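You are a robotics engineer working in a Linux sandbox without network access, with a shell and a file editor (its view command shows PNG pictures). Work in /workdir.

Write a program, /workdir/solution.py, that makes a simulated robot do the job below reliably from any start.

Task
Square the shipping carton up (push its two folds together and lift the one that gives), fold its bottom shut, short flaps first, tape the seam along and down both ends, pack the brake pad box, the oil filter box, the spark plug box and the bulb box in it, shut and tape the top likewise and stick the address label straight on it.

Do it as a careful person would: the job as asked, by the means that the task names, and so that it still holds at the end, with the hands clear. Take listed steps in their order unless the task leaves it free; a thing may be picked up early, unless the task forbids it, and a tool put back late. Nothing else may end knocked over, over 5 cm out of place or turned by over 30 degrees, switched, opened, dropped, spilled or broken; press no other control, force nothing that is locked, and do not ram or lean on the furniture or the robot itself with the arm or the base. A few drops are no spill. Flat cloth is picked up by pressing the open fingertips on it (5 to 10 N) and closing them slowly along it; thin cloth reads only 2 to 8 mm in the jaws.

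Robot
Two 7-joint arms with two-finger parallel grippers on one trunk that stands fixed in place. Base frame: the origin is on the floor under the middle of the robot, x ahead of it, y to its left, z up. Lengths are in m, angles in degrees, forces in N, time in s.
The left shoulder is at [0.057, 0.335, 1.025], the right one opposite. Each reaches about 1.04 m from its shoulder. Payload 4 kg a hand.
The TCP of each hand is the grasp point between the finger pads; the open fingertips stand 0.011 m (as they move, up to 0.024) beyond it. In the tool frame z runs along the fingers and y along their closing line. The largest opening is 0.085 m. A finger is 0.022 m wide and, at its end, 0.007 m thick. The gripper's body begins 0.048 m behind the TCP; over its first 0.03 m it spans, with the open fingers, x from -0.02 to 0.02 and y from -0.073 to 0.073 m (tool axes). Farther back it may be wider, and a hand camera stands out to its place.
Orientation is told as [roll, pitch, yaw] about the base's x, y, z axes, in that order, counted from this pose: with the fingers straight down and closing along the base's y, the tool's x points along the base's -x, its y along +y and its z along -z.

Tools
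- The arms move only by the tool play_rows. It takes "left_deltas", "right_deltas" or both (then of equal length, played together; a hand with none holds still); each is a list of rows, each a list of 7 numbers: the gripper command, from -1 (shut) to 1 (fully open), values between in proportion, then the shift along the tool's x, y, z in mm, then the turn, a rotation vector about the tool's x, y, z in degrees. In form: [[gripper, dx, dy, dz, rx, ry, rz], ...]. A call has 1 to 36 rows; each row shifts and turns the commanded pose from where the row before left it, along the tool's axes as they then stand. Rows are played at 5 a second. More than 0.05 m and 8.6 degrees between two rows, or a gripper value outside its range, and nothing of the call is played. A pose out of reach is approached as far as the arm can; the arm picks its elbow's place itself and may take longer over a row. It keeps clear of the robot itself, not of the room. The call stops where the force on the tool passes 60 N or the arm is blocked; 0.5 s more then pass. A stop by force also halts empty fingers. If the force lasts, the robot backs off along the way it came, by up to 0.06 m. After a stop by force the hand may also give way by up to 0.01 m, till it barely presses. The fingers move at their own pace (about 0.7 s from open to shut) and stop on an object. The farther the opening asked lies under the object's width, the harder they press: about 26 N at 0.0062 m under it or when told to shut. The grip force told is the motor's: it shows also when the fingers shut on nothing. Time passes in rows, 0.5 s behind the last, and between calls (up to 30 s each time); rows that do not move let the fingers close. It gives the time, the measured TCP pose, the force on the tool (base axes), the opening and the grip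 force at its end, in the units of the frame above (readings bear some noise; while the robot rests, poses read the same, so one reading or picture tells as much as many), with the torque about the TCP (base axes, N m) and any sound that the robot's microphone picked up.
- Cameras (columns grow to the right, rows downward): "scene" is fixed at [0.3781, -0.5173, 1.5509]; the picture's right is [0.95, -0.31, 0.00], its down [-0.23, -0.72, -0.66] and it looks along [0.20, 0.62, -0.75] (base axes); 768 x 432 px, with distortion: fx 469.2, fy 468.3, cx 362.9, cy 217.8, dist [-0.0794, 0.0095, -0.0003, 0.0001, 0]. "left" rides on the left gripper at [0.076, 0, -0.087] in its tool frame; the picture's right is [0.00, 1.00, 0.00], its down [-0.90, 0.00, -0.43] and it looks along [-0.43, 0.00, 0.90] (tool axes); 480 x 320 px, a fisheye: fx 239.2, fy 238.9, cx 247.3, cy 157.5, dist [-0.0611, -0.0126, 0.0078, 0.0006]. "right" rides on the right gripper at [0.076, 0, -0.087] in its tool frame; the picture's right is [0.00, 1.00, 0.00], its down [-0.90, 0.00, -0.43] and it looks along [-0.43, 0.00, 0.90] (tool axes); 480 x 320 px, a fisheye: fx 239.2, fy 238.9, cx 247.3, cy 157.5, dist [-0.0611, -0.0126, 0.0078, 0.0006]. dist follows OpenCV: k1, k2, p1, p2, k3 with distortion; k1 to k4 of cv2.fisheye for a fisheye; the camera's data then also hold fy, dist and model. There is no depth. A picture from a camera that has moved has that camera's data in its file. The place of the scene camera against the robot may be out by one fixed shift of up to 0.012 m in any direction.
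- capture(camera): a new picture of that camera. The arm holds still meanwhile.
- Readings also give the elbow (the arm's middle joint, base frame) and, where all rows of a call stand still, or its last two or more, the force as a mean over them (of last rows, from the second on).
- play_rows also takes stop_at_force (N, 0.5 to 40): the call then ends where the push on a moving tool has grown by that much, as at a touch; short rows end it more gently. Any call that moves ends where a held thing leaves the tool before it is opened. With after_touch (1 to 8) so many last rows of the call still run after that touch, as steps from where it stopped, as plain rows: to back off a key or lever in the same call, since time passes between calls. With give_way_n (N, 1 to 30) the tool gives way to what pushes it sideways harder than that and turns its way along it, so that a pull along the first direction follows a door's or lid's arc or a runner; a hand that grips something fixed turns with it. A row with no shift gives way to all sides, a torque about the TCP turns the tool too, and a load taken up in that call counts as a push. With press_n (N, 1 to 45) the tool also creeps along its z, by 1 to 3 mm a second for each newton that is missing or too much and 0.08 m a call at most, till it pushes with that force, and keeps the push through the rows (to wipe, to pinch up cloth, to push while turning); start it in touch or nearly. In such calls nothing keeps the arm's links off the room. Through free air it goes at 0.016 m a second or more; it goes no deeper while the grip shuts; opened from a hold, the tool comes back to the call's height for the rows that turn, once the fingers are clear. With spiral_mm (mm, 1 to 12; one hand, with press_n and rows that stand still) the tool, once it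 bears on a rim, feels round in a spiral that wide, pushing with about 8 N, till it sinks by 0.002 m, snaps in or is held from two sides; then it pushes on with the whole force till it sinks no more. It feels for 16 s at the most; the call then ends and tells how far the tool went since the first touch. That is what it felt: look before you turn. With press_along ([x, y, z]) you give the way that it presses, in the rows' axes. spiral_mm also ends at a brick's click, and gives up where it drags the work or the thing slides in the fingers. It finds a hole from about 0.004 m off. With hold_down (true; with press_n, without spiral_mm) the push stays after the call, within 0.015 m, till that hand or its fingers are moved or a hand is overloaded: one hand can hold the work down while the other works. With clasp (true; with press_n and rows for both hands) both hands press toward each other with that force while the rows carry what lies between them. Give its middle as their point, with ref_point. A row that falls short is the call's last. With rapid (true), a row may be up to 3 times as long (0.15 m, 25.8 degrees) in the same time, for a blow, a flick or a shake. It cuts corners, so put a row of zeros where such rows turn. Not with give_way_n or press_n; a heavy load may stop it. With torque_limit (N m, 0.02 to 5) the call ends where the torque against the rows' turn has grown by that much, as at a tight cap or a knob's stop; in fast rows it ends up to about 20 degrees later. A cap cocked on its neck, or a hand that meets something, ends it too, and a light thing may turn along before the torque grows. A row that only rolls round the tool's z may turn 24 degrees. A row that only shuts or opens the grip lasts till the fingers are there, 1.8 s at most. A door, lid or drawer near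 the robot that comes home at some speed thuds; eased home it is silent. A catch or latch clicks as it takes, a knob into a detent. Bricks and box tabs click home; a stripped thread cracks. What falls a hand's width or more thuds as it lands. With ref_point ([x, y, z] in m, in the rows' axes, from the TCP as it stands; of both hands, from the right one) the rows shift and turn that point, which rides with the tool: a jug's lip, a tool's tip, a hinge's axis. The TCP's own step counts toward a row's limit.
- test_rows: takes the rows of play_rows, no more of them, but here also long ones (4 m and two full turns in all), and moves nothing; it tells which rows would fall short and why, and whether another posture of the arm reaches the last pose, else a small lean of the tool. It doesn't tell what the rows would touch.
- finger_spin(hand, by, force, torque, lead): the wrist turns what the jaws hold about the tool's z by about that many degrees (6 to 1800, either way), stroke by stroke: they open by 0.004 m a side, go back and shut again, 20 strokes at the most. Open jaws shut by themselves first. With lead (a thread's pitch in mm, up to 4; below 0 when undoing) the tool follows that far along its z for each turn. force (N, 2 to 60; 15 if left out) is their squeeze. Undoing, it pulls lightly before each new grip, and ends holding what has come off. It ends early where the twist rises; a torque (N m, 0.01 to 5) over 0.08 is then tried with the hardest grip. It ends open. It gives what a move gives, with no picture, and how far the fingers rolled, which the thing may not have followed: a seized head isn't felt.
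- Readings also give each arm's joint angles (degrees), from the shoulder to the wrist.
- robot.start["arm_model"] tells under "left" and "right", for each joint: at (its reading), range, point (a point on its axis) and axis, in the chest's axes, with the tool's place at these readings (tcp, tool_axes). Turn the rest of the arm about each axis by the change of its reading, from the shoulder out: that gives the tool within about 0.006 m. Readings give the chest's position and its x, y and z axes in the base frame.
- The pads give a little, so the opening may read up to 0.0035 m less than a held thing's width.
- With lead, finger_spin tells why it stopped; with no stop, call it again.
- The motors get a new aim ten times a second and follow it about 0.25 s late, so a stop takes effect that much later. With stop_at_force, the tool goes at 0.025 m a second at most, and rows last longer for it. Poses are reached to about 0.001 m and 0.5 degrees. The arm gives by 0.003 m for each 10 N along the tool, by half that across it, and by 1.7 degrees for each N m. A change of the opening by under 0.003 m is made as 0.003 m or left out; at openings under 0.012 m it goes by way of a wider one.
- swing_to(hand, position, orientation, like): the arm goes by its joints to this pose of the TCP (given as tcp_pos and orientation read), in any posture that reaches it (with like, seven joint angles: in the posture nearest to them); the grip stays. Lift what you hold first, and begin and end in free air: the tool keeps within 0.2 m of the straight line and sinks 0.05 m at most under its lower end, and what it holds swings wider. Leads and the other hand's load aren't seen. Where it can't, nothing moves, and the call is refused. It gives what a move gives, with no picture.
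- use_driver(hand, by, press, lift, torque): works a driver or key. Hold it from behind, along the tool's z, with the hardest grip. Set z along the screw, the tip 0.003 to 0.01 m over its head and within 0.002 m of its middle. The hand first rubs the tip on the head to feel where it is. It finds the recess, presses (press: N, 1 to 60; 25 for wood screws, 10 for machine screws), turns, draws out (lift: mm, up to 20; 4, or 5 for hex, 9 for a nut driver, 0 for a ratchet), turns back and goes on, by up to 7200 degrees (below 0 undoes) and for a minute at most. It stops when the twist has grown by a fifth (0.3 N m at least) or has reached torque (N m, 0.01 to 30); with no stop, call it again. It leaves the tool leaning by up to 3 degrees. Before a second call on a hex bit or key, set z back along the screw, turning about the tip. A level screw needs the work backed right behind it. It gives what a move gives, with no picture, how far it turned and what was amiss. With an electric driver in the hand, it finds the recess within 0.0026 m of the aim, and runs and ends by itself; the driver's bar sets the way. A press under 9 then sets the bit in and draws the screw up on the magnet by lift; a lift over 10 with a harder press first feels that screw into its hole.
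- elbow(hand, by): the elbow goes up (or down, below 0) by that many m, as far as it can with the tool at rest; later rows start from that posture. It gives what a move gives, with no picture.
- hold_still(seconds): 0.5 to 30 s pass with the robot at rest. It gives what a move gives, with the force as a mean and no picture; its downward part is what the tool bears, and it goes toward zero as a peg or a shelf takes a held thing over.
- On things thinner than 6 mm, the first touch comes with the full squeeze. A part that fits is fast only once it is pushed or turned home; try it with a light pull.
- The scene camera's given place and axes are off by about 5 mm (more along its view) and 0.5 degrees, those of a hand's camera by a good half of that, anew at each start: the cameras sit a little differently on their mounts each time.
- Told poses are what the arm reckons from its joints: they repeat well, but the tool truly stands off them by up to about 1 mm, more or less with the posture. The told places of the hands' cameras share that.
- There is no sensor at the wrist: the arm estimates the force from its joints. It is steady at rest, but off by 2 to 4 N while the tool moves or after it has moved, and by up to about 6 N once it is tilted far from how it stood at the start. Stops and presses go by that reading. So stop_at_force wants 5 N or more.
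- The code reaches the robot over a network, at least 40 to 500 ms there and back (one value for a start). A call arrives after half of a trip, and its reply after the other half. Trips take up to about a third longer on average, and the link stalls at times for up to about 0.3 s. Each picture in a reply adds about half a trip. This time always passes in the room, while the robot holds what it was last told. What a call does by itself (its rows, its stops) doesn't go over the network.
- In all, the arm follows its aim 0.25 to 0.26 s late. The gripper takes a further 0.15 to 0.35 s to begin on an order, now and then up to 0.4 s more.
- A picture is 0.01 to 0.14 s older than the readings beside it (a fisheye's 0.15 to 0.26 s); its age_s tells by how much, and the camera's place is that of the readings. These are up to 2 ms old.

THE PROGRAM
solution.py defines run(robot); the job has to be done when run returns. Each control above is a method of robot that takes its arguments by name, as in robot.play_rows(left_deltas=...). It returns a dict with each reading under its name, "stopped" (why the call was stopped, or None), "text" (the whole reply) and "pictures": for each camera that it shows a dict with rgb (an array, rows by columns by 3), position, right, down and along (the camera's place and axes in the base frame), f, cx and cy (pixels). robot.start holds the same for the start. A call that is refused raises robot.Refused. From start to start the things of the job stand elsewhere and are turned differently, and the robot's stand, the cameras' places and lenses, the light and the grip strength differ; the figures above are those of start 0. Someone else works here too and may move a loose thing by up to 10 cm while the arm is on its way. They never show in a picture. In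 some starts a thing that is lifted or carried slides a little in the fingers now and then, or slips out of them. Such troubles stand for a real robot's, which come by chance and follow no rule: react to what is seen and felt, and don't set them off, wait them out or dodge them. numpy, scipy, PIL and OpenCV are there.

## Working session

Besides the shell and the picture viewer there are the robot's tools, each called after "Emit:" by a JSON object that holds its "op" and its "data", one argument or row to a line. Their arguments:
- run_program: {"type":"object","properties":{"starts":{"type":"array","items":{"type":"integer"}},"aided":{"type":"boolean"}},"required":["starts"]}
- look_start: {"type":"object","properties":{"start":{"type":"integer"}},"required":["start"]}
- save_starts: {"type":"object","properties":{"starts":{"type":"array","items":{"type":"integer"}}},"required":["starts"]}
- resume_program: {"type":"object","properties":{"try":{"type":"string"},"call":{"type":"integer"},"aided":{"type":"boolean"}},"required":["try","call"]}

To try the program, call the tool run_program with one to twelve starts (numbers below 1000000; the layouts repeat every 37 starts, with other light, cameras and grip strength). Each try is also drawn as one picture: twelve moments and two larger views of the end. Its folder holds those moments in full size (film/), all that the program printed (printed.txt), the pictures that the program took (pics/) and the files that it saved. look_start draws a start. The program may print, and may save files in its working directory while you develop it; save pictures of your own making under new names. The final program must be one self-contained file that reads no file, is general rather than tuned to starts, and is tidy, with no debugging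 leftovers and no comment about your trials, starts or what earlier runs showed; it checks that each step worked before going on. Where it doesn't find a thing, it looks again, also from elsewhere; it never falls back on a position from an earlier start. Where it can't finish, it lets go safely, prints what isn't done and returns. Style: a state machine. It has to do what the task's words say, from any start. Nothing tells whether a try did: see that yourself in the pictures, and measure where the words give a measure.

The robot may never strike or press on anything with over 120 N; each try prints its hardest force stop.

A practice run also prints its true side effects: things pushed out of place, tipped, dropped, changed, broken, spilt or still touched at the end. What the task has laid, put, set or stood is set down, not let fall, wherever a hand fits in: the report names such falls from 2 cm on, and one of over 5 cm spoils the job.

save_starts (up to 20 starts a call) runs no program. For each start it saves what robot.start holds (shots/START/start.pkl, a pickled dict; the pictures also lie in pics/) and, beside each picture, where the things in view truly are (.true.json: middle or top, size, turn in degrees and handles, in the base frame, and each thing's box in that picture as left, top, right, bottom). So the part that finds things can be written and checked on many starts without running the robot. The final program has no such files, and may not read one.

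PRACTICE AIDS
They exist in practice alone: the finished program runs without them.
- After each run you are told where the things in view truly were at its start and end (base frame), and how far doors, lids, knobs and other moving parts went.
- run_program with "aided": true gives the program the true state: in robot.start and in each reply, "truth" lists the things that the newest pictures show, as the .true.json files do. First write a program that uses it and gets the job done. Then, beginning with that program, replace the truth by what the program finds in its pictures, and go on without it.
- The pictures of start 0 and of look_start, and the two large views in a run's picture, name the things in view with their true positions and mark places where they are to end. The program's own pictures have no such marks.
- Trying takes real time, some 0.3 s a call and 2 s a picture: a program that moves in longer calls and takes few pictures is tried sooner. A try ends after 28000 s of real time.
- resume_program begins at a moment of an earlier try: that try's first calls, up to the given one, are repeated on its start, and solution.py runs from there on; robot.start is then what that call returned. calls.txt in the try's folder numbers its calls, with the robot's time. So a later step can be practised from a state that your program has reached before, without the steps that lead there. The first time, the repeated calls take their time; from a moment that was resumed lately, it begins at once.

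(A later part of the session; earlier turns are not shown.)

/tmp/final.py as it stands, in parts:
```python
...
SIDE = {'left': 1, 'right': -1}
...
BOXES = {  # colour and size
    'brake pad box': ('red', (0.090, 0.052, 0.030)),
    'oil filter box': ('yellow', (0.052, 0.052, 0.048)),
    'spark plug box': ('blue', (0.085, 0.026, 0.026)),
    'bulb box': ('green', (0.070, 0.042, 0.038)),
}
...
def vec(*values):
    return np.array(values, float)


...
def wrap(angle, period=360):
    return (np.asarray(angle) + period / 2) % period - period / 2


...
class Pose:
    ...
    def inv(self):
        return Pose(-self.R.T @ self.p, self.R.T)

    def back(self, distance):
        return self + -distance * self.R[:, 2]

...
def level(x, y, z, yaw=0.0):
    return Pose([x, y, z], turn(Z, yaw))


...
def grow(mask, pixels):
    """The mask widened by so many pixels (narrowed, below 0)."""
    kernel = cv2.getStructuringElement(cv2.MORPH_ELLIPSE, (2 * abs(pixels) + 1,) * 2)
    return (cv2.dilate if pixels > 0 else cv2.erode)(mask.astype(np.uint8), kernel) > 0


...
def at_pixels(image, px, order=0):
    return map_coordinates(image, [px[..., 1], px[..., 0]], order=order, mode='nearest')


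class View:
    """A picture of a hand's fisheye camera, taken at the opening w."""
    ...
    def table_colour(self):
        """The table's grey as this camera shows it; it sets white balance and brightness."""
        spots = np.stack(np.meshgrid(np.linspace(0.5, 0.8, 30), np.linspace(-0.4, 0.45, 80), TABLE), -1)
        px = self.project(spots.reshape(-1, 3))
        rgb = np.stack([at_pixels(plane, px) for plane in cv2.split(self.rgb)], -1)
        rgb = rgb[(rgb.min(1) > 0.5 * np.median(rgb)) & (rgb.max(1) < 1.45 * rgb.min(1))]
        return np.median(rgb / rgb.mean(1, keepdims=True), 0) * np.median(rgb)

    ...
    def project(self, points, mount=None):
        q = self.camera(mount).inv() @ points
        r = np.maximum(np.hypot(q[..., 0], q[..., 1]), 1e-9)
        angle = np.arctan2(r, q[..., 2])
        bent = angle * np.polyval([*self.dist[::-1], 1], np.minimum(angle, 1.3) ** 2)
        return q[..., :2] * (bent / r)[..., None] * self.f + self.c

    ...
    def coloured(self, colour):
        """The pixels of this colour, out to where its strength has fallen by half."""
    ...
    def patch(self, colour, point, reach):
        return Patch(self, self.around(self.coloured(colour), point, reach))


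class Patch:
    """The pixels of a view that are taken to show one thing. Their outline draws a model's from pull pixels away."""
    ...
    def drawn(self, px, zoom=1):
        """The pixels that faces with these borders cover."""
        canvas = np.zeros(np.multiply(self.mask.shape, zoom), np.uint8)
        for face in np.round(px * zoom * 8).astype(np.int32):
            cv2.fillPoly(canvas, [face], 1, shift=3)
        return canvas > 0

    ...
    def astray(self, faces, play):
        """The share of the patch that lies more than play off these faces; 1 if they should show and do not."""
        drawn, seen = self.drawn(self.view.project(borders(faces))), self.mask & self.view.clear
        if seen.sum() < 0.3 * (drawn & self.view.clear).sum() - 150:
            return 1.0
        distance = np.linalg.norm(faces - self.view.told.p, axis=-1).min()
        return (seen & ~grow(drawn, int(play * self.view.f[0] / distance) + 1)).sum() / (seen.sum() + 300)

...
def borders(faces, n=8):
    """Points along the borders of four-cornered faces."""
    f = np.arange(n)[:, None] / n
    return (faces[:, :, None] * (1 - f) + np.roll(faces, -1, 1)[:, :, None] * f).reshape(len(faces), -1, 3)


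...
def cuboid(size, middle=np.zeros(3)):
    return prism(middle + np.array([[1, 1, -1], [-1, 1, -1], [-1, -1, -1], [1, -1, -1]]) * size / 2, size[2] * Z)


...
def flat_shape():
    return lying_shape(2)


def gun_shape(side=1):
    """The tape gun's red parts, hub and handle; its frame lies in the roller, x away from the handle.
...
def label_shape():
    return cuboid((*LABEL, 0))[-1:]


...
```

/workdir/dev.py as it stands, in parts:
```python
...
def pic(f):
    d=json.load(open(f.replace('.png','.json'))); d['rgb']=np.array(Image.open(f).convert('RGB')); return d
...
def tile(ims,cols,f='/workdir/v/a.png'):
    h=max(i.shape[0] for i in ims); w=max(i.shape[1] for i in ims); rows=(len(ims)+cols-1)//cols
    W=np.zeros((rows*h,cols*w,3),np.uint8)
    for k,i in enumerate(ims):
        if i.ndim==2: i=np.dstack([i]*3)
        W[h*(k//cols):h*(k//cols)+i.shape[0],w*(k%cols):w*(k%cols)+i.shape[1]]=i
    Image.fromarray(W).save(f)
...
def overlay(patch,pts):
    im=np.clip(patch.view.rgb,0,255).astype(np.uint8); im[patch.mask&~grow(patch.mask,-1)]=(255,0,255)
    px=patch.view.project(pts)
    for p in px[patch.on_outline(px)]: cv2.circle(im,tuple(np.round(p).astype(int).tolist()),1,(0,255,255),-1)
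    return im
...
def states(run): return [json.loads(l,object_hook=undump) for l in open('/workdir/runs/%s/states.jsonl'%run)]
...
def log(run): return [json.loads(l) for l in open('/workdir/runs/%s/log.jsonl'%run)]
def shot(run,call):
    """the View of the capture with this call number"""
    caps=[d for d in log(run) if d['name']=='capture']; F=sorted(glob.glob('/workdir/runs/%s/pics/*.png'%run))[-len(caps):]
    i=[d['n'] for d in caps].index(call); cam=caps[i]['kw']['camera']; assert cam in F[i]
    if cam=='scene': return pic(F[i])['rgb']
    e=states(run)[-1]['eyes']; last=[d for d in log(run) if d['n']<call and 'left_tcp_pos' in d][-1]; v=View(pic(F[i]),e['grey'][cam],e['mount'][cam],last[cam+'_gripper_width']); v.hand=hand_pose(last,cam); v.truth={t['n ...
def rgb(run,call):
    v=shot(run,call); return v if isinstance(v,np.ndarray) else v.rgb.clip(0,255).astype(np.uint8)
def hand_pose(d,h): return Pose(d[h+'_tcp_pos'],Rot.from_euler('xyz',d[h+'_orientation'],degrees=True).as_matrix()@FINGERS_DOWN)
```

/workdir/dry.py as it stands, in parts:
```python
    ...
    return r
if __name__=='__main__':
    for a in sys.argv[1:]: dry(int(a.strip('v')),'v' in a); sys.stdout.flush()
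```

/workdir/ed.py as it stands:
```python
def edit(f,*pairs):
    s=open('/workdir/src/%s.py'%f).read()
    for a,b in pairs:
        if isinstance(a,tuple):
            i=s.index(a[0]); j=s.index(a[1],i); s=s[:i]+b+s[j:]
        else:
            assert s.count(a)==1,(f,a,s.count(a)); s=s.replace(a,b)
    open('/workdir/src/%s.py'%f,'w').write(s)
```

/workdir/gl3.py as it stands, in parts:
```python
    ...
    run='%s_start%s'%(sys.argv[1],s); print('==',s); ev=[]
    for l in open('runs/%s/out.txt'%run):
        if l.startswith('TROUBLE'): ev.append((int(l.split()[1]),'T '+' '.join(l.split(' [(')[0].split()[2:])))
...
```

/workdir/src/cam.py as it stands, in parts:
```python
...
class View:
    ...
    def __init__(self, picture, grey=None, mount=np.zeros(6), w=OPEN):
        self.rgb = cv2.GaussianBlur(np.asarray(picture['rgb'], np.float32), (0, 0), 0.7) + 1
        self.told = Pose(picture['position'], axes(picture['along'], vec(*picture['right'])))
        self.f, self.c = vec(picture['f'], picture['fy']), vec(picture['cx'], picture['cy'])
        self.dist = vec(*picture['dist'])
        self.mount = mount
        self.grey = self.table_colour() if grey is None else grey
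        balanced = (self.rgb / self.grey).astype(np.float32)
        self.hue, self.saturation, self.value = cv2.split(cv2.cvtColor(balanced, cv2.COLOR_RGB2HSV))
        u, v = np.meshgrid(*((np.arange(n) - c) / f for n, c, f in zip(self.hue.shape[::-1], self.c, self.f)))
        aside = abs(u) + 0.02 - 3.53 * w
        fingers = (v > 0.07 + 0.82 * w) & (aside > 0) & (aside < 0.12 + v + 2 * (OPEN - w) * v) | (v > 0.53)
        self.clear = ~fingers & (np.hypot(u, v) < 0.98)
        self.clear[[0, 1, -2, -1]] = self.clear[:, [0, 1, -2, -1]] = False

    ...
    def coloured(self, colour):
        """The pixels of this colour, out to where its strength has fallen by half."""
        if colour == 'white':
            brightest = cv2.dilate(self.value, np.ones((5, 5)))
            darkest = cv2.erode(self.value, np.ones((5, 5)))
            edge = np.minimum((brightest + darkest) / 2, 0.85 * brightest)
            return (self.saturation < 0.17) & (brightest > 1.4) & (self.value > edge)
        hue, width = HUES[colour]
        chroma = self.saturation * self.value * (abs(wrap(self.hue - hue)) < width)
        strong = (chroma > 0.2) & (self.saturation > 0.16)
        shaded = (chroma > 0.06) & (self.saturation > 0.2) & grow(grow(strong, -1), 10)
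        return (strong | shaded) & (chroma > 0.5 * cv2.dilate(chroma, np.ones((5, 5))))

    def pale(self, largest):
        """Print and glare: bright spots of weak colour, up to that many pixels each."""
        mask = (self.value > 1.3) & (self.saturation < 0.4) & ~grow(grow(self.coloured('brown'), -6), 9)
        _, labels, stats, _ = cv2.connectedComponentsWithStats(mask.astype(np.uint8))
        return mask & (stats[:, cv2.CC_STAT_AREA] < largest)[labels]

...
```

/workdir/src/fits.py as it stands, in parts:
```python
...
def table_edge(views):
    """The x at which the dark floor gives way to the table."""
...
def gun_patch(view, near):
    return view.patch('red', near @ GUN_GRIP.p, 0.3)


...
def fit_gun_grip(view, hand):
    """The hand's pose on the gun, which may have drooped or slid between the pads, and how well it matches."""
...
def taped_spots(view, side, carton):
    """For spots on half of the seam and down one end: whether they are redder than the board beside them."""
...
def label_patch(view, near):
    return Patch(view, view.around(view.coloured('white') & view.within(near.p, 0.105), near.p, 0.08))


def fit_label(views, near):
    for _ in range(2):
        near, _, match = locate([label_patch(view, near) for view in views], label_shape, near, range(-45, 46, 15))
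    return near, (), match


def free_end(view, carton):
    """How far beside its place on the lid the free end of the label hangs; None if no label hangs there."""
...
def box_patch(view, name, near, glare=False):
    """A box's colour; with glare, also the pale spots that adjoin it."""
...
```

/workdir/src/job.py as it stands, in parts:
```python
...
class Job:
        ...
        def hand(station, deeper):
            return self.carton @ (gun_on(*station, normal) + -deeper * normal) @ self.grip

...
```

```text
truly, at the start (base frame, m): brake pad box middle [0.482, 0.241, 0.755], turned -22.0 degrees; shipping carton inside top [0.572, 0.01, 0.818], turned -90.0 degrees; oil filter box middle [0.52, 0.335, 0.764], turned -102.0 degrees; spark plug box middle [0.591, 0.231, 0.753], turned -73.0 degrees; bulb box middle [0.61, 0.335, 0.759], turned -81.0 degrees; address label middle [0.762, 0.255, 0.815], turned -90.0 degrees; shipping carton back bottom flap middle [0.528, -0.14, 0.751], turned to 0.0 degrees (shut 90.0, open 0.0); shipping carton right bottom flap middle [0.532, -0.175, 0.744], turned to -0.0 degrees (shut 90.0, open 0.0); shipping carton front bottom flap middle [0.528, 0.01, 0.742], turned to 0.0 degrees (shut 90.0, open 0.0); shipping carton back wall middle [0.614, -0.14, 0.751], turned to 178.0 degrees (shut 90.0, open 0.0); shipping carton right wall middle [0.614, -0.175, 0.744], turned to 2.0 degrees (shut 90.0, open 0.0); shipping carton left bottom flap middle [0.532, 0.045, 0.748], turned to 0.0 degrees (shut 90.0, open 0.0); shipping carton left wall middle [0.615, 0.045, 0.748], turned to 2.0 degrees (shut 90.0, open 0.0); shipping carton back top flap middle [0.701, -0.14, 0.751], turned to 0.0 degrees (shut 90.0, open 0.0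); shipping carton right top flap middle [0.697, -0.175, 0.744], turned to -0.0 degrees (shut 90.0, open 0.0); shipping carton front top flap middle [0.701, 0.01, 0.742], turned to 0.0 degrees (shut 90.0, open 0.0)
truly, at the end (base frame, m): shipping carton middle [0.62, -0.072, 0.79], turned -90.0 degrees; address label middle [0.585, -0.074, 0.84], turned 179.0 degrees; shipping carton front top flap middle [0.582, -0.072, 0.838], turned to 90.3 degrees (shut 90.0, open 0.0); shipping carton back top flap middle [0.505, -0.071, 0.838], turned to 90.2 degrees (shut 90.0, open 0.0); shipping carton right top flap middle [0.543, -0.145, 0.834], turned to 90.0 degrees (shut 90.0, open 0.0); shipping carton left top flap middle [0.544, 0.002, 0.834], turned to 90.0 degrees (shut 90.0, open 0.0); shipping carton back wall middle [0.467, -0.071, 0.79], turned to 90.0 degrees (shut 90.0, open 0.0); shipping carton right wall middle [0.543, -0.184, 0.79], turned to 90.0 degrees (shut 90.0, open 0.0); shipping carton left wall middle [0.544, 0.04, 0.79], turned to 90.0 degrees (shut 90.0, open 0.0); red tape gun middle [0.644, -0.396, 0.769], turned 1.0 degrees; label feeder middle [0.752, 0.256, 0.777], turned -89.0 degrees; green work shorts middle [0.951, -0.116, 0.77], its own corners (two of the hem, then the upper outer ends) [[0.902, -0.107, 0.741], [0.906, -0.218, 0.741], [1.024, -0.239, 0.744], [1.048, -0.098, 0.743]], the middle of its top edge [0.974, -0.196, 0.741], 19% lying open
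truly, parts that move: shipping carton back bottom flap turns from 90 (shut) to 0 (open) degrees: 0 at the start, 0 to 90.3 on the way, 90 at the end; shipping carton right bottom flap turns from 90 (shut) to 0 (open) degrees: -0 at the start, -0 to 93.3 on the way, 89.7 at the end; shipping carton front bottom flap turns from 90 (shut) to 0 (open) degrees: 0 at the start, 0 to 90.3 on the way, 90 at the end; shipping carton back wall turns from 90 (shut) to 0 (open) degrees: 178 at the start, 47.5 to 178 on the way, 90 at the end; shipping carton right wall turns from 90 (shut) to 0 (open) degrees: 2 at the start, 2 to 132.5 on the way, 90 at the end; shipping carton left bottom flap turns from 90 (shut) to 0 (open) degrees: 0 at the start, 0 to 104.7 on the way, 89.7 at the end; shipping carton left wall turns from 90 (shut) to 0 (open) degrees: 2 at the start, 2 to 132.5 on the way, 90 at the end; shipping carton back top flap turns from 90 (shut) to 0 (open) degrees: 0 at the start, -1.2 to 90.3 on the way, 90.2 at the end
take_box: the oil filter box is not where it was
take_box: the bulb box is not where it was
take_box: the bulb box is not where it was

start 143: the program ran to its end; ended at 1017 s after 429 calls; force stops 0; side effects: none; picture: runs/076_start143/film.png
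truly, at the start (base frame, m): brake pad box middle [0.64, 0.22, 0.755], turned 91.0 degrees; shipping carton inside top [0.649, 0.027, 0.818], turned -100.0 degrees; oil filter box middle [0.615, 0.332, 0.764], turned -112.0 degrees; spark plug box middle [0.722, 0.204, 0.753], turned -71.0 degrees; bulb box middle [0.719, 0.377, 0.759], turned -81.0 degrees; address label middle [0.861, 0.202, 0.815], turned -108.0 degrees; shipping carton back bottom flap middle [0.58, -0.113, 0.751], turned to 0.0 degrees (shut 90.0, open 0.0); shipping carton right bottom flap middle [0.577, -0.148, 0.744], turned to -0.0 degrees (shut 90.0, open 0.0); shipping carton front bottom flap middle [0.606, 0.035, 0.742], turned to 0.0 degrees (shut 90.0, open 0.0); shipping carton left bottom flap middle [0.616, 0.069, 0.748], turned to 0.0 degrees (shut 90.0, open 0.0); shipping carton back wall middle [0.665, -0.128, 0.751], turned to 178.0 degrees (shut 90.0, open 0.0); shipping carton right wall middle [0.658, -0.163, 0.744], turned to 2.0 degrees (shut 90.0, open 0.0); door middle [0.101, 0.522, 0.999], turned to 0.0 degrees (shut 0.0, open 100.0)
truly, at the end (base frame, m): shipping carton middle [0.715, -0.097, 0.79], turned -90.0 degrees; address label middle [0.677, -0.096, 0.84], turned -178.0 degrees; shipping carton front top flap middle [0.676, -0.097, 0.838], turned to 90.3 degrees (shut 90.0, open 0.0); shipping carton back top flap middle [0.599, -0.097, 0.838], turned to 90.2 degrees (shut 90.0, open 0.0); shipping carton left top flap middle [0.638, -0.023, 0.834], turned to 90.0 degrees (shut 90.0, open 0.0); shipping carton right top flap middle [0.637, -0.17, 0.834], turned to 90.0 degrees (shut 90.0, open 0.0); shipping carton back wall middle [0.561, -0.097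, 0.79], turned to 90.3 degrees (shut 90.0, open 0.0); shipping carton right wall middle [0.637, -0.209, 0.79], turned to 89.7 degrees (shut 90.0, open 0.0); red tape gun middle [0.734, -0.391, 0.769], turned 9.0 degrees; label feeder middle [0.854, 0.203, 0.777], turned -108.0 degrees
truly, parts that move: shipping carton back bottom flap turns from 90 (shut) to 0 (open) degrees: 0 at the start, 0 to 90.3 on the way, 90 at the end; shipping carton right bottom flap turns from 90 (shut) to 0 (open) degrees: -0 at the start, -0 to 90.5 on the way, 89.7 at the end; shipping carton front bottom flap turns from 90 (shut) to 0 (open) degrees: 0 at the start, 0 to 90.3 on the way, 90 at the end; shipping carton left bottom flap turns from 90 (shut) to 0 (open) degrees: 0 at the start, 0 to 104.1 on the way, 89.7 at the end; shipping carton back wall turns from 90 (shut) to 0 (open) degrees: 178 at the start, 47.3 to 178 on the way, 90.3 at the end; shipping carton right wall turns from 90 (shut) to 0 (open) degrees: 2 at the start, 2 to 132.7 on the way, 89.7 at the end; door turns from 0 (shut) to 100 (open) degrees: 0 at the start, 0 to 0 on the way, 0 at the end; shipping carton left wall turns from 90 (shut) to 0 (open) degrees: 2 at the start, 2 to 132.7 on the way, 89.7 at the end

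start 144: the program ran to its end; ended at 975 s after 595 calls; force stops 0; side effects: none; picture: runs/076_start144/film.png
truly, at the start (base frame, m): shipping carton middle [0.587, 0.098, 0.742], turned -102.0 degrees; brake pad box middle [0.514, 0.267, 0.755], turned 1.0 degrees; shipping carton inside top [0.546, 0.106, 0.818], turned -102.0 degrees; oil filter box middle [0.499, 0.373, 0.764], turned -76.0 degrees; spark plug box middle [0.627, 0.279, 0.753], turned 176.0 degrees; bulb box middle [0.604, 0.383, 0.759], turned -113.0 degrees; address label middle [0.76, 0.315, 0.815], turned -72.0 degrees; shipping carton back bottom flap middle [0.472, -0.032, 0.751], turned to 0.0 degrees (shut 90.0, open 0.0); shipping carton right bottom flap middle [0.469, -0.067, 0.744], turned to -0.0 degrees (shut 90.0, open 0.0); shipping carton back wall middle [0.557, -0.049, 0.751], turned to 178.0 degrees (shut 90.0, open 0.0); shipping carton right wall middle [0.55, -0.084, 0.744], turned to 2.0 degrees (shut 90.0, open 0.0); shipping carton front bottom flap middle [0.502, 0.115, 0.742], turned to 0.0 degrees (shut 90.0, open 0.0); shipping carton left bottom flap middle [0.513, 0.149, 0.748], turned to 0.0 degrees (shut 90.0, open 0.0); label feeder middle [0.763, 0.316, 0.777], turned -72.0 degrees; shipping carton back top flap middle [0.641, -0.066, 0.751], turned to 0.0 degrees (shut 90.0, open 0.0); shipping carton left wall middle [0.594, 0.132, 0.748], turned to 2.0 degrees (shut 90.0, open 0.0)
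truly, at the end (base frame, m): shipping carton middle [0.623, -0.003, 0.79], turned -91.0 degrees; address label middle [0.76, 0.315, 0.815], turned -72.0 degrees; shipping carton right top flap middle [0.546, -0.076, 0.834], turned to 90.0 degrees (shut 90.0, open 0.0); shipping carton back top flap middle [0.508, -0.002, 0.838], turned to 90.3 degrees (shut 90.0, open 0.0); label feeder middle [0.763, 0.316, 0.777], turned -72.0 degrees; shipping carton right wall middle [0.545, -0.114, 0.79], turned to 89.7 degrees (shut 90.0, open 0.0); shipping carton front top flap middle [0.585, -0.002, 0.838], turned to 90.3 degrees (shut 90.0, open 0.0); shipping carton back wall middle [0.47, -0.002, 0.79], turned to 90.3 degrees (shut 90.0, open 0.0); shipping carton left top flap middle [0.547, 0.071, 0.834], turned to 90.0 degrees (shut 90.0, open 0.0); shipping carton left wall middle [0.547, 0.109, 0.79], turned to 89.7 degrees (shut 90.0, open 0.0); carton leaflet middle [0.964, 0.294, 0.873], turned -89.0 degrees; red tape gun middle [0.713, -0.307, 0.769], turned 2.0 degrees
truly, parts that move: shipping carton back bottom flap turns from 90 (shut) to 0 (open) degrees: 0 at the start, 0 to 90.3 on the way, 90 at the end; shipping carton right bottom flap turns from 90 (shut) to 0 (open) degrees: -0 at the start, -0 to 93.1 on the way, 89.7 at the end; shipping carton back wall turns from 90 (shut) to 0 (open) degrees: 178 at the start, 47.4 to 178 on the way, 90.3 at the end; shipping carton right wall turns from 90 (shut) to 0 (open) degrees: 2 at the start, 2 to 132.6 on the way, 89.7 at the end; shipping carton front bottom flap turns from 90 (shut) to 0 (open) degrees: 0 at the start, 0 to 90.3 on the way, 90 at the end; shipping carton left bottom flap turns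 from 90 (shut) to 0 (open) degrees: 0 at the start, 0 to 105 on the way, 89.7 at the end; shipping carton back top flap turns from 90 (shut) to 0 (open) degrees: 0 at the start, -1.5 to 90.3 on the way, 90.3 at the end; shipping carton left wall turns from 90 (shut) to 0 (open) degrees: 2 at the start, 2 to 132.6 on the way, 89.7 at the end
take_label: the label is not to be seen
take_label: the label is not to be seen
take_label: the label is not to be seen
take_label: the label is not to be seen
take_label: the label is not to be seen
take_label: the label is not to be seen
take_label: the label is not to be seen
take_label: the label is not to be seen
take_label: the label is not to be seen
take_label: the label is not to be seen
take_label: the label is not to be seen
take_label: the label is not to be seen
Not done: the job from the step "take label" on.

start 145: the program ran to its end; ended at 938 s after 405 calls; force stops 0; side effects: none; picture: runs/076_start145/film.png
truly, at the start (base frame, m): brake pad box middle [0.525, 0.227, 0.755], turned -92.0 degrees; shipping carton inside top [0.546, 0.048, 0.818], turned -98.0 degrees; oil filter box middle [0.502, 0.343, 0.764], turned -75.0 degrees; spark plug box middle [0.62, 0.237, 0.753], turned 160.0 degrees; bulb box middle [0.596, 0.377, 0.759], turned -75.0 degrees; address label middle [0.77, 0.284, 0.815], turned -84.0 degrees; shipping carton back bottom flap middle [0.481, -0.094, 0.751], turned to 0.0 degrees (shut 90.0, open 0.0); shipping carton right bottom flap middle [0.48, -0.13, 0.744], turned to -0.0 degrees (shut 90.0, open 0.0); shipping carton front bottom flap middle [0.502, 0.054, 0.742], turned to 0.0 degrees (shut 90.0, open 0.0); shipping carton left bottom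 flap middle [0.511, 0.088, 0.748], turned to 0.0 degrees (shut 90.0, open 0.0); shipping carton back wall middle [0.566, -0.107, 0.751], turned to 178.0 degrees (shut 90.0, open 0.0); shipping carton right wall middle [0.561, -0.142, 0.744], turned to 2.0 degrees (shut 90.0, open 0.0); shipping carton left wall middle [0.593, 0.077, 0.748], turned to 2.0 degrees (shut 90.0, open 0.0); shipping carton back top flap middle [0.652, -0.119, 0.751], turned to 0.0 degrees (shut 90.0, open 0.0); shipping carton right top flap middle [0.643, -0.153, 0.744], turned to -0.0 degrees (shut 90.0, open 0.0); shipping carton front top flap middle [0.673, 0.03, 0.742], turned to 0.0 degrees (shut 90.0, open 0.0)
truly, at the end (base frame, m): shipping carton middle [0.618, -0.045, 0.79], turned -91.0 degrees; address label middle [0.581, -0.049, 0.84], turned 179.0 degrees; shipping carton front top flap middle [0.579, -0.045, 0.838], turned to 90.3 degrees (shut 90.0, open 0.0); shipping carton back top flap middle [0.502, -0.044, 0.838], turned to 90.2 degrees (shut 90.0, open 0.0); shipping carton right top flap middle [0.54, -0.118, 0.834], turned to 90.0 degrees (shut 90.0, open 0.0); shipping carton left top flap middle [0.541, 0.029, 0.834], turned to 90.0 degrees (shut 90.0, open 0.0); shipping carton back wall middle [0.464, -0.044, 0.79], turned to 90.1 degrees (shut 90.0, open 0.0); shipping carton right wall middle [0.54, -0.156, 0.79], turned to 89.9 degrees (shut 90.0, open 0.0); shipping carton left wall middle [0.542, 0.067, 0.79], turned to 89.9 degrees (shut 90.0, open 0.0); red tape gun middle [0.647, -0.335, 0.769], turned 7.0 degrees; label feeder middle [0.758, 0.284, 0.777], turned -84.0 degrees
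truly, parts that move: shipping carton back bottom flap turns from 90 (shut) to 0 (open) degrees: 0 at the start, 0 to 90.3 on the way, 90 at the end; shipping carton right bottom flap turns from 90 (shut) to 0 (open) degrees: -0 at the start, -0 to 94.1 on the way, 89.7 at the end; shipping carton front bottom flap turns from 90 (shut) to 0 (open) degrees: 0 at the start, 0 to 90.3 on the way, 90 at the end; shipping carton left bottom flap turns from 90 (shut) to 0 (open) degrees: 0 at the start, 0 to 104.7 on the way, 89.7 at the end; shipping carton back wall turns from 90 (shut) to 0 (open) degrees: 178 at the start, 47.1 to 178 on the way, 90.1 at the end; shipping carton right wall turns from 90 (shut) to 0 (open) degrees: 2 at the start, 2 to 132.9 on the way, 89.9 at the end; shipping carton left wall turns from 90 (shut) to 0 (open) degrees: 2 at the start, 2 to 132.9 on the way, 89.9 at the end; shipping carton back top flap turns from 90 (shut) to 0 (open) degrees: 0 at the start, -1.5 to 90.3 on the way, 90.2 at the end

start 146: the program ran to its end; ended at 864 s after 413 calls; force stops 0; side effects: none; picture: runs/076_start146/film.png
truly, at the start (base frame, m): brake pad box middle [0.497, 0.213, 0.755], turned -27.0 degrees; shipping carton inside top [0.572, 0.01, 0.818], turned -90.0 degrees; oil filter box middle [0.525, 0.326, 0.764], turned -104.0 degrees; spark plug box middle [0.609, 0.19, 0.753], turned 81.0 degrees; bulb box middle [0.599, 0.313, 0.759], turned -98.0 degrees; address label middle [0.743, 0.211, 0.815], turned -107.0 degrees; shipping carton back bottom flap middle [0.528, -0.14, 0.751], turned to 0.0 degrees (shut 90.0, open 0.0); shipping carton right bottom flap middle [0.532, -0.175, 0.744],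 turned to -0.0 degrees (shut 90.0, open 0.0); shipping carton front bottom flap middle [0.528, 0.01, 0.742], turned to 0.0 degrees (shut 90.0, open 0.0); shipping carton back wall middle [0.614, -0.14, 0.751], turned to 178.0 degrees (shut 90.0, open 0.0); shipping carton left bottom flap middle [0.532, 0.045, 0.748], turned to 0.0 degrees (shut 90.0, open 0.0); shipping carton right wall middle [0.614, -0.175, 0.744], turned to 2.0 degrees (shut 90.0, open 0.0); shipping carton left wall middle [0.615, 0.045, 0.748], turned to 2.0 degrees (shut 90.0, open 0.0); shipping carton back top flap middle [0.701, -0.14, 0.751], turned to 0.0 degrees (shut 90.0, open 0.0)
truly, at the end (base frame, m): shipping carton middle [0.623, -0.125, 0.79], turned -91.0 degrees; address label middle [0.588, -0.124, 0.84], turned 179.0 degrees; shipping carton front top flap middle [0.585, -0.125, 0.838], turned to 90.3 degrees (shut 90.0, open 0.0); shipping carton back top flap middle [0.507, -0.124, 0.838], turned to 90.2 degrees (shut 90.0, open 0.0); shipping carton right top flap middle [0.545, -0.198, 0.834], turned to 90.0 degrees (shut 90.0, open 0.0); shipping carton left top flap middle [0.547, -0.051, 0.834], turned to 90.0 degrees (shut 90.0, open 0.0); shipping carton back wall middle [0.469, -0.124, 0.79], turned to 90.1 degrees (shut 90.0, open 0.0); shipping carton right wall middle [0.545, -0.236, 0.79], turned to 89.9 degrees (shut 90.0, open 0.0); red tape gun middle [0.652, -0.435, 0.769], turned -13.0 degrees; label feeder middle [0.733, 0.213, 0.777], turned -107.0 degrees; green work shorts middle [0.951, -0.116, 0.77], its own corners (two of the hem, then the upper outer ends) [[0.902, -0.107, 0.741], [0.906, -0.218, 0.741], [1.024, -0.239, 0.744], [1.048, -0.098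, 0.743]], the middle of its top edge [0.974, -0.196, 0.741], 19% lying open
truly, parts that move: shipping carton back bottom flap turns from 90 (shut) to 0 (open) degrees: 0 at the start, 0 to 90.3 on the way, 90 at the end; shipping carton right bottom flap turns from 90 (shut) to 0 (open) degrees: -0 at the start, -0 to 96.3 on the way, 89.7 at the end; shipping carton front bottom flap turns from 90 (shut) to 0 (open) degrees: 0 at the start, 0 to 90.3 on the way, 90 at the end; shipping carton back wall turns from 90 (shut) to 0 (open) degrees: 178 at the start, 47.1 to 178 on the way, 90.1 at the end; shipping carton left bottom flap turns from 90 (shut) to 0 (open) degrees: 0 at the start, 0 to 104.7 on the way, 89.7 at the end; shipping carton right wall turns from 90 (shut) to 0 (open) degrees: 2 at the start, 2 to 132.9 on the way, 89.9 at the end; shipping carton left wall turns from 90 (shut) to 0 (open) degrees: 2 at the start, 2 to 132.9 on the way, 89.9 at the end; shipping carton back top flap turns from 90 (shut) to 0 (open) degrees: 0 at the start, -1.5 to 90.3 on the way, 90.2 at the end

start 147: the program ran to its end; ended at 856 s after 416 calls; force stops 0; side effects: none; picture: runs/076_start147/film.png
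truly, at the start (base frame, m): shipping carton middle [0.573, 0.015, 0.742], turned -94.0 degrees; brake pad box middle [0.486, 0.195, 0.755], turned -101.0 degrees; shipping carton inside top [0.531, 0.018, 0.818], turned -94.0 degrees; oil filter box middle [0.536, 0.305, 0.764], turned -102.0 degrees; spark plug box middle [0.582, 0.203, 0.753], turned -176.0 degrees; bulb box middle [0.617, 0.34, 0.759], turned -81.0 degrees; address label middle [0.742, 0.281, 0.815], turned -100.0 degrees; shipping carton back bottom flap middle [0.476, -0.128, 0.751], turned to 0.0 degrees (shut 90.0, open 0.0); shipping carton back wall middle [0.562, -0.134, 0.751], turned to 178.0 degrees (shut 90.0, open 0.0); shipping carton right wall middle [0.56, -0.17, 0.744], turned to 2.0 degrees (shut 90.0, open 0.0); shipping carton front bottom flap middle [0.487, 0.021, 0.742], turned to 0.0 degrees (shut 90.0, open 0.0); shipping carton left bottom flap middle [0.493, 0.056, 0.748], turned to 0.0 degrees (shut 90.0, open 0.0); shipping carton left wall middle [0.576, 0.05, 0.748], turned to 2.0 degrees (shut 90.0, open 0.0); shipping carton back top flap middle [0.648, -0.141, 0.751], turned to 0.0 degrees (shut 90.0, open 0.0); shipping carton front top flap middle [0.659, 0.009, 0.742], turned to 0.0 degrees (shut 90.0, open 0.0); shipping carton left top flap middle [0.658, 0.044, 0.748], turned to 0.0 degrees (shut 90.0, open 0.0)
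truly, at the end (base frame, m): shipping carton middle [0.619, -0.071, 0.79], turned -91.0 degrees; address label middle [0.584, -0.072, 0.84], turned 179.0 degrees; shipping carton front top flap middle [0.581, -0.07, 0.838], turned to 90.3 degrees (shut 90.0, open 0.0); shipping carton back top flap middle [0.504, -0.07, 0.838], turned to 90.2 degrees (shut 90.0, open 0.0); shipping carton right top flap middle [0.541, -0.144, 0.834], turned to 90.0 degrees (shut 90.0, open 0.0); shipping carton left top flap middle [0.544, 0.004, 0.834], turned to 90.0 degrees (shut 90.0, open 0.0); shipping carton back wall middle [0.466, -0.069, 0.79], turned to 90.6 degrees (shut 90.0, open 0.0); shipping carton right wall middle [0.54, -0.182, 0.79], turned to 89.4 degrees (shut 90.0, open 0.0); red tape gun middle [0.677, -0.355, 0.769], turned 24.0 degrees; label feeder middle [0.731, 0.281, 0.777], turned -101.0 degrees
truly, parts that move: shipping carton back bottom flap turns from 90 (shut) to 0 (open) degrees: 0 at the start, 0 to 90.3 on the way, 90 at the end; shipping carton back wall turns from 90 (shut) to 0 (open) degrees: 178 at the start, 47.2 to 178 on the way, 90.6 at the end; shipping carton right wall turns from 90 (shut) to 0 (open) degrees: 2 at the start, 2 to 132.8 on the way, 89.4 at the end; shipping carton front bottom flap turns from 90 (shut) to 0 (open) degrees: 0 at the start, 0 to 90.3 on the way, 90 at the end; shipping carton left bottom flap turns from 90 (shut) to 0 (open) degrees: 0 at the start, 0 to 108.1 on the way, 89.7 at the end; shipping carton left wall turns from 90 (shut) to 0 (open) degrees: 2 at the start, 2 to 132.8 on the way, 89.4 at the end; shipping carton back top flap turns from 90 (shut) to 0 (open) degrees: 0 at the start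, -2.6 to 90.3 on the way, 90.2 at the end; shipping carton front top flap turns from 90 (shut) to 0 (open) degrees: 0 at the start, -1.8 to 90.4 on the way, 90.3 at the end
```

```bash
cd /workdir && cat > t26.py <<'E'
from dev import *
run='076_start144'
F=sorted(glob.glob('runs/%s/pics/*left.png'%run)); g=View(pic(F[0])).grey; print(g)
ims=[]
for f in [F[0],F[1]]+F[-3:-1]:
    v=View(pic(f),g); near=level(0.76,0.315,0.815,18)
    p=label_patch(v,near); px=v.project(near@np.stack(np.meshgrid(np.linspace(-.07,.07,20),np.linspace(-.03,.03,10),0),-1).reshape(-1,3))
    print(f,fit_label([v],near)[2],np.percentile(at_pixels(v.value,px),[25,50,75,90]),np.percentile(at_pixels(v.saturation,px),[25,50,75]),[np.median(at_pixels(v.rgb[...,k],px)) for k in range(3)],v.table_colour())
    ims.append(overlay(p,near@borders(label_shape())))
tile(ims,2)
E
python3 t26.py
```

```text
[183.1856 184.1612 185.3996]
runs/076_start144/pics/000_left.png 0.0 [1.3741 1.3913 1.3957 1.3969] [0.012  0.0132 0.0165] [np.float32(254.87071), np.float32(254.85019), np.float32(254.48567)] [183.1856 184.1612 185.3996]
runs/076_start144/pics/005_left.png 0.0 [1.388  1.3939 1.396  1.3972] [0.0117 0.0125 0.0139] [np.float32(255.3381), np.float32(255.29341), np.float32(255.30638)] [176.6714 177.6303 178.6965]
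runs/076_start144/pics/642_left.png 0.0 [1.3621 1.3931 1.396  1.397 ] [0.0119 0.0129 0.0223] [np.float32(255.19977), np.float32(255.2339), np.float32(254.9706)] [189.4086 190.4432 191.7755]
runs/076_start144/pics/644_left.png 0.0 [1.3204 1.3906 1.3956 1.3967] [0.0121 0.0152 0.0333] [np.float32(254.73062), np.float32(254.52562), np.float32(253.8143)] [177.3677 178.2216 179.2924]
```

View /workdir/v/a.png

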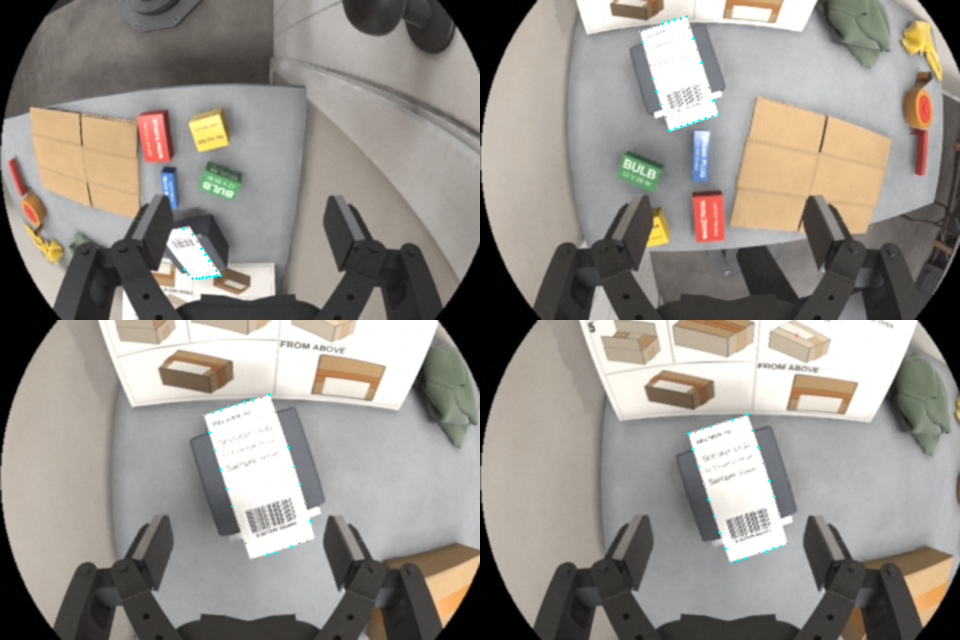

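```bash
cd /workdir && ls shots | wc -l && cat > t27.py <<'E'
from dev import *
G={}
for f in glob.glob('runs/*/pics/000_left.png')+glob.glob('runs/*/pics/000_right.png')+glob.glob('shots/*/pics/*left.png')+glob.glob('shots/*/pics/*right.png'):
    n=int(re.search(r'(?:start|shots/)(\d+)',f)[1]); k=(n,'left' if 'left' in f else 'right')
    if k not in G: G[k]=View(pic(f)).grey
K=list(G); A=np.array([G[k] for k in K]); m=A.mean(1); cast=1-A.min(1)/A.max(1)
print(len(K),'brightness',np.percentile(m,[0,2,10,50,90,98,100]),'cast',np.percentile(cast,[50,90,98,100]))
print('bright',[(K[i],A[i].round().tolist()) for i in np.argsort(-m)[:10]])
print('dark',[(K[i],A[i].round().tolist()) for i in np.argsort(m)[:8]])
print('cast',[(K[i],A[i].round().tolist()) for i in np.argsort(-cast)[:8]])
E
python3 t27.py
```

```text
37
170 brightness [100.4239 112.9422 123.1385 137.1526 154.3727 160.2088 184.2488] cast [0.0512 0.1114 0.1529 0.2078]
bright [((144, 'left'), [183.0, 184.0, 185.0]), ((132, 'left'), [167.0, 164.0, 158.0]), ((119, 'right'), [171.0, 161.0, 156.0]), ((118, 'left'), [161.0, 159.0, 160.0]), ((125, 'left'), [155.0, 159.0, 167.0]), ((23, 'left'), [165.0, 159.0, 156.0]), ((124, 'right'), [165.0, 158.0, 156.0]), ((32, 'left'), [167.0, 160.0, 150.0]), ((106, 'right'), [164.0, 158.0, 156.0]), ((36, 'right'), [168.0, 158.0, 151.0])]
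dark [((145, 'right'), [104.0, 100.0, 98.0]), ((126, 'left'), [115.0, 110.0, 111.0]), ((139, 'left'), [115.0, 111.0, 110.0]), ((143, 'left'), [112.0, 112.0, 114.0]), ((112, 'left'), [118.0, 113.0, 108.0]), ((9, 'left'), [116.0, 114.0, 111.0]), ((17, 'left'), [118.0, 114.0, 114.0]), ((104, 'left'), [119.0, 114.0, 115.0])]
cast [((16, 'right'), [140.0, 121.0, 111.0]), ((110, 'right'), [149.0, 133.0, 122.0]), ((7, 'left'), [128.0, 142.0, 152.0]), ((109, 'left'), [153.0, 139.0, 130.0]), ((24, 'left'), [148.0, 136.0, 125.0]), ((145, 'left'), [134.0, 122.0, 114.0]), ((104, 'right'), [147.0, 135.0, 127.0]), ((6, 'left'), [141.0, 130.0, 123.0])]
```

Emit:
{"op": "save_starts", "data": {
  "starts": [1000,1001,1002,1003,1004,1005,1006,1007,1008,1009,1010,1011,1012,1013,1014,1015,1016,1017,1018,1019]
}}

```text
shots/1000: start.pkl, pics/000_scene.true.json, pics/000_right.true.json, pics/000_left.true.json
shots/1001: start.pkl, pics/000_scene.true.json, pics/000_right.true.json, pics/000_left.true.json
shots/1002: start.pkl, pics/000_scene.true.json, pics/000_right.true.json, pics/000_left.true.json
shots/1003: start.pkl, pics/000_scene.true.json, pics/000_right.true.json, pics/000_left.true.json
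shots/1004: start.pkl, pics/000_scene.true.json, pics/000_right.true.json, pics/000_left.true.json
shots/1005: start.pkl, pics/000_scene.true.json, pics/000_right.true.json, pics/000_left.true.json
shots/1006: start.pkl, pics/000_scene.true.json, pics/000_right.true.json, pics/000_left.true.json
shots/1007: start.pkl, pics/000_scene.true.json, pics/000_right.true.json, pics/000_left.true.json
shots/1008: start.pkl, pics/000_scene.true.json, pics/000_right.true.json, pics/000_left.true.json
shots/1009: start.pkl, pics/000_scene.true.json, pics/000_right.true.json, pics/000_left.true.json
shots/1010: start.pkl, pics/000_scene.true.json, pics/000_right.true.json, pics/000_left.true.json
shots/1011: start.pkl, pics/000_scene.true.json, pics/000_right.true.json, pics/000_left.true.json
shots/1012: start.pkl, pics/000_scene.true.json, pics/000_right.true.json, pics/000_left.true.json
shots/1013: start.pkl, pics/000_scene.true.json, pics/000_right.true.json, pics/000_left.true.json
shots/1014: start.pkl, pics/000_scene.true.json, pics/000_right.true.json, pics/000_left.true.json
shots/1015: start.pkl, pics/000_scene.true.json, pics/000_right.true.json, pics/000_left.true.json
shots/1016: start.pkl, pics/000_scene.true.json, pics/000_right.true.json, pics/000_left.true.json
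shots/1017: start.pkl, pics/000_scene.true.json, pics/000_right.true.json, pics/000_left.true.json
shots/1018: start.pkl, pics/000_scene.true.json, pics/000_right.true.json, pics/000_left.true.json
shots/1019: start.pkl, pics/000_scene.true.json, pics/000_right.true.json, pics/000_left.true.json
```

```bash
cd /workdir && nproc && grep -c see runs/074_start113/out.txt && grep see runs/074_start113/out.txt | sed -n '1p;5p;12p' | cut -c1-150 && python3 - <<'E'
from dev import *
print(Counter(re.sub(r':\d+','',d['tag']) for d in log('074_start113') if d['name']=='capture'))
E
```

```text
2
54
   see 11 carton [0.6071, -0.0645, 0.74, -1.0807] [1.72] 0.99 | true [0.607, -0.065, 0.746] -1.0 lw=2
   see 40 spark plug box [0.6045, 0.2352, 0.753, 73.4004] [0.08 0.03 0.03] 0.96 | true ([0.605, 0.235, 0.753], -106.0, 0, '')
   see 82 carton [0.5327, -0.1063, 0.8643, 1.0327] [52.89 90.   52.02 89.98] 0.86 | true [0.533, -0.1065, 0.864] 1.0 Kbf=51.6 fbf=51.5 ftf=1.3 lbf=87.
Counter({'work/state/tape/lay_tape/gun_grip': 16, 'work/state/take_box/find_boxes/box': 12, 'work/state/take_box/look/carton': 10, 'work/state/fold/look/carton': 8, 'work/state/take_gun/place/look/carton': 8, 'work/state/check_tape/place/look/carton': 8, 'work/state/check_packed/contents': 8, 'work/state/lay_out/carton': 6, 'work/state/take_box/close_in': 5, 'work/state/survey/survey/<genexpr>': 4, 'work/state/check_boxes/find_boxes/box': 4, 'work/state/stand/carton': 4, 'work/state/check_gun/gun': 4, 'work/state/check_tape/look/carton': 4, 'work/state/check_tape/taped': 4, 'work/state/turn_over/carton': 4, 'work/state/take_box/place/look/carton': 4, 'work/state/take_gun/gun': 2, 'work/state/take_gun/carry_gun': 2, 'work/state/take_gun/gun_grip': 2, 'work/state/put_gun_back/gun_grip': 2, 'work/state/take_label/look/carton':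 2, 'work/state/take_label/label': 2, 'work/state/lay_out': 1, 'work/state/square': 1, 'work/state/stick_label': 1, 'work/state/check_label/label': 1})
```

```bash
cd /workdir && python3 - <<'E'
from ed import *
edit('cam',("""        balanced = (self.rgb / self.grey).astype(np.float32)
""","""        self.burnt = float(245 / self.grey.max())  # the value from which the picture is burnt out
        balanced = (self.rgb / self.grey).astype(np.float32)
"""),("""            brightest = cv2.dilate(self.value, np.ones((5, 5)))
            darkest = cv2.erode(self.value, np.ones((5, 5)))
            edge = np.minimum((brightest + darkest) / 2, 0.85 * brightest)
            return (self.saturation < 0.17) & (brightest > 1.4) & (self.value > edge)
""","""            value, weakest = np.minimum(self.value, self.burnt), self.value * (1 - self.saturation)
            brightest, darkest = cv2.dilate(value, np.ones((5, 5))), cv2.erode(value, np.ones((5, 5)))
            edge = np.minimum((brightest + darkest) / 2, 0.85 * brightest)
            return (weakest > 0.83 * value) & (brightest > min(1.4, 0.99 * self.burnt)) & (value > edge)
"""),("""        mask = (self.value > 1.3) & (self.saturation < 0.4) & ~grow(grow(self.coloured('brown'), -6), 9)
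""","""        board = grow(grow(self.coloured('brown'), -6), 9)
        mask = (self.value > min(1.3, self.burnt)) & (self.saturation < 0.4) & ~board
"""))
E
cat > t28.py <<'E'
# t28.py RUN.. : every look of a logged run, re-exposed
from dev import *
from multiprocessing import Pool
cv2.setNumThreads(1)
EXP={'nom':None,'dark':(88,88,88),'b180':(180,180,180),'b195':(195,195,195),'warm':(190,170,152),'cool':(155,172,186)}
def looks(run):
    L=log(run); caps=[d for d in L if d['name']=='capture']; F=sorted(glob.glob('runs/%s/pics/*.png'%run))[-len(caps):]
    return {d['n']:(f,d['kw']['camera'],re.sub(r':\d+','',d['tag']),[x for x in L if x['n']<d['n'] and 'left_tcp_pos' in x][-1]) for d,f in zip(caps,F)}
def viewer(run,ex):
    C=looks(run); e=states(run)[-1]['eyes']
    def expose(f,cam):
        p=pic(f); k=1 if EXP[ex] is None else vec(*EXP[ex])/e['grey'][cam]
        p['rgb']=np.clip(p['rgb']*k,0,255).round(); return p,e['grey'][cam]*k
    def V(n):
        f,cam,tag,last=C[n]; p,g=expose(f,cam); v=View(p,g,e['mount'][cam],last[cam+'_gripper_width']); v.hand=hand_pose(last,cam); return v
    return C,V,expose
def one(a):
    run,ex=a; C,V,expose=viewer(run,ex); out={}; seen={}
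    see={int(m[1]):(m[2],level(*eval(m[3]))) for m in (re.match(r' +see (\d+) ([a-z ]+) (\[.*?\])',l) for l in open('runs/%s/out.txt'%run)) if m}
    first=[View(expose('runs/%s/pics/000_%s.png'%(run,h),h)[0]) for h in SIDE]; out[0,'edge']=table_edge(first)
    for n,(f,cam,tag,last) in C.items():
        if n in see:
            what,near=see[n]
            if what=='carton': fit=fit_lying if 'lay_out' in tag else partial(fit_rolled,False) if 'stand' in tag else partial(fit_rolled,True) if 'turn_over' in tag else fit_standing; vs=[V(n-1),V(n)]
            else: fit=fit_gun if what=='tape gun' else fit_label if what=='label' else partial(fit_box,what); vs=[V(n)]
            seen[what]=near
            if what in BOXES and 'check_boxes' in tag or what=='carton' and ('place' in tag and n%3): continue
            p,form,m=fit(vs,near+vec(.004,-.004,0)); out[n,what]=(p.p,p.yaw,np.array(form,float),m)
        elif 'gun_grip' in tag and n%3==0: g,m=fit_gun_grip(V(n),V(n).hand); out[n,'grip']=(g.inv().p,0,np.zeros(1),m)
        elif 'taped' in tag: out[n,'taped']=float(taped_spots(V(n),SIDE[cam],seen['carton']).mean())
        elif 'stick_label' in tag: out[n,'free']=free_end(V(n),seen['carton']) or 9
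        elif 'contents' in tag:
            v=V(n); inside=Patch(v,v.clear).drawn(v.project(borders(seen['carton']@cuboid((0.15,0.22,0.1)))))
            s={b for b in BOXES if (grow(v.coloured(BOXES[b][0]),-1)&inside).sum()>60}
            if cam=='left': S=s
            else: out[n,'contents']=float(len(S|s))
        elif 'close_in' in tag:
            v=V(n); b=min((b for b in BOXES),key=lambda b:np.linalg.norm(seen[b].p-v.hand.back(-.05).p)); out[n,'astray '+b]=box_patch(v,b,seen[b]).astray(seen[b]@cuboid(BOXES[b][1]),0.003)
        elif 'carry_gun' in tag: out[n,'astray gun']=gun_patch(V(n),seen['tape gun']).astray(seen['tape gun']@gun_shape(),0.005)
        elif tag.endswith(('lay_out','square')): out[n,'astray flat']=V(n).patch('brown',seen['carton'].p,0.2).astray(seen['carton']@flat_shape(),0.005)
    return out
if __name__=='__main__':
    exs=['nom']+(sys.argv[1].split(',') if sys.argv[1]!='all' else list(EXP)[1:])
    for run in sys.argv[2:]:
        with Pool(2) as P: R=dict(zip(exs,P.map(one,[(run,ex) for ex in exs],1)))
        for ex in exs:
            bad=[]
            for k,a in R['nom'].items():
                b=R[ex][k]
                if isinstance(a,tuple):
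                    d=1000*np.linalg.norm(a[0]-b[0]); y=abs(wrap(a[1]-b[1],90 if k[1] in BOXES else 180)); fd=np.max(abs(a[2]-b[2]),initial=0)
                    if d>(4 if k[1]=='grip' else 2) or y>2 or b[3]<0.62 or fd>(0.001 if k[1] in BOXES else 12): bad.append('%d %s %.0fmm %.0f° f%.2f m%.2f/%.2f'%(*k,d,y,fd,b[3],a[3]))
                elif ('astray' in k[1] and b>0.025) or ('astray' not in k[1] and abs(a-b)>0.003) or b==9: bad.append('%d %s %.3f/%.3f'%(*k,b,a))
            print(run,ex,len(R[ex]),'; '.join(bad),flush=True)
E
time OMP_NUM_THREADS=1 timeout 570 python3 t28.py all 074_start113 074_start120 073_start104
```

```text
074_start113 nom 67 409 label 0mm 0° f0.00 m0.47/0.47
074_start113 dark 67 409 label 0mm 0° f0.00 m0.46/0.47
074_start113 b180 67 409 label 1mm 0° f0.00 m0.45/0.47
074_start113 b195 67 164 carton 0mm 0° f0.00 m0.44/0.83; 433 label 2mm 2° f0.00 m0.48/0.99
074_start113 warm 67 164 carton 0mm 0° f0.00 m0.56/0.83; 198 spark plug box 115mm 13° f0.00 m0.16/0.96; 222 spark plug box 113mm 5° f0.00 m0.17/0.96; 244 spark plug box 113mm 7° f0.00 m0.15/0.96; 249 astray spark plug box 0.798/0.000; 260 spark plug box 113mm 21° f0.00 m0.17/0.97; 409 label 0mm 1° f0.00 m0.59/0.47; 433 label 3mm 1° f0.00 m0.56/0.99
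074_start113 cool 67 
074_start120 nom 65 402 label 0mm 0° f0.00 m0.40/0.40
074_start120 dark 65 402 label 0mm 0° f0.00 m0.35/0.40
074_start120 b180 65 402 label 1mm 0° f0.00 m0.44/0.40
074_start120 b195 65 
074_start120 warm 65 90 carton 0mm 0° f14.85 m0.81/0.78; 197 spark plug box 145mm 19° f0.00 m0.28/0.95; 225 spark plug box 144mm 19° f0.00 m0.26/0.94; 247 spark plug box 145mm 21° f0.00 m0.25/0.95; 252 astray spark plug box 0.744/0.000; 402 label 1mm 0° f0.00 m0.44/0.40
074_start120 cool 65 402 label 1mm 0° f0.00 m0.39/0.40
073_start104 nom 62 391 label 0mm 0° f0.00 m0.60/0.60
073_start104 dark 62 391 label 0mm 0° f0.00 m0.62/0.60
073_start104 b180 62 391 label 1mm 0° f0.00 m0.61/0.60
073_start104 b195 62 
073_start104 warm 62 
073_start104 cool 62 
real	2m29.769s
user	4m54.021s
sys	0m0.992s
```

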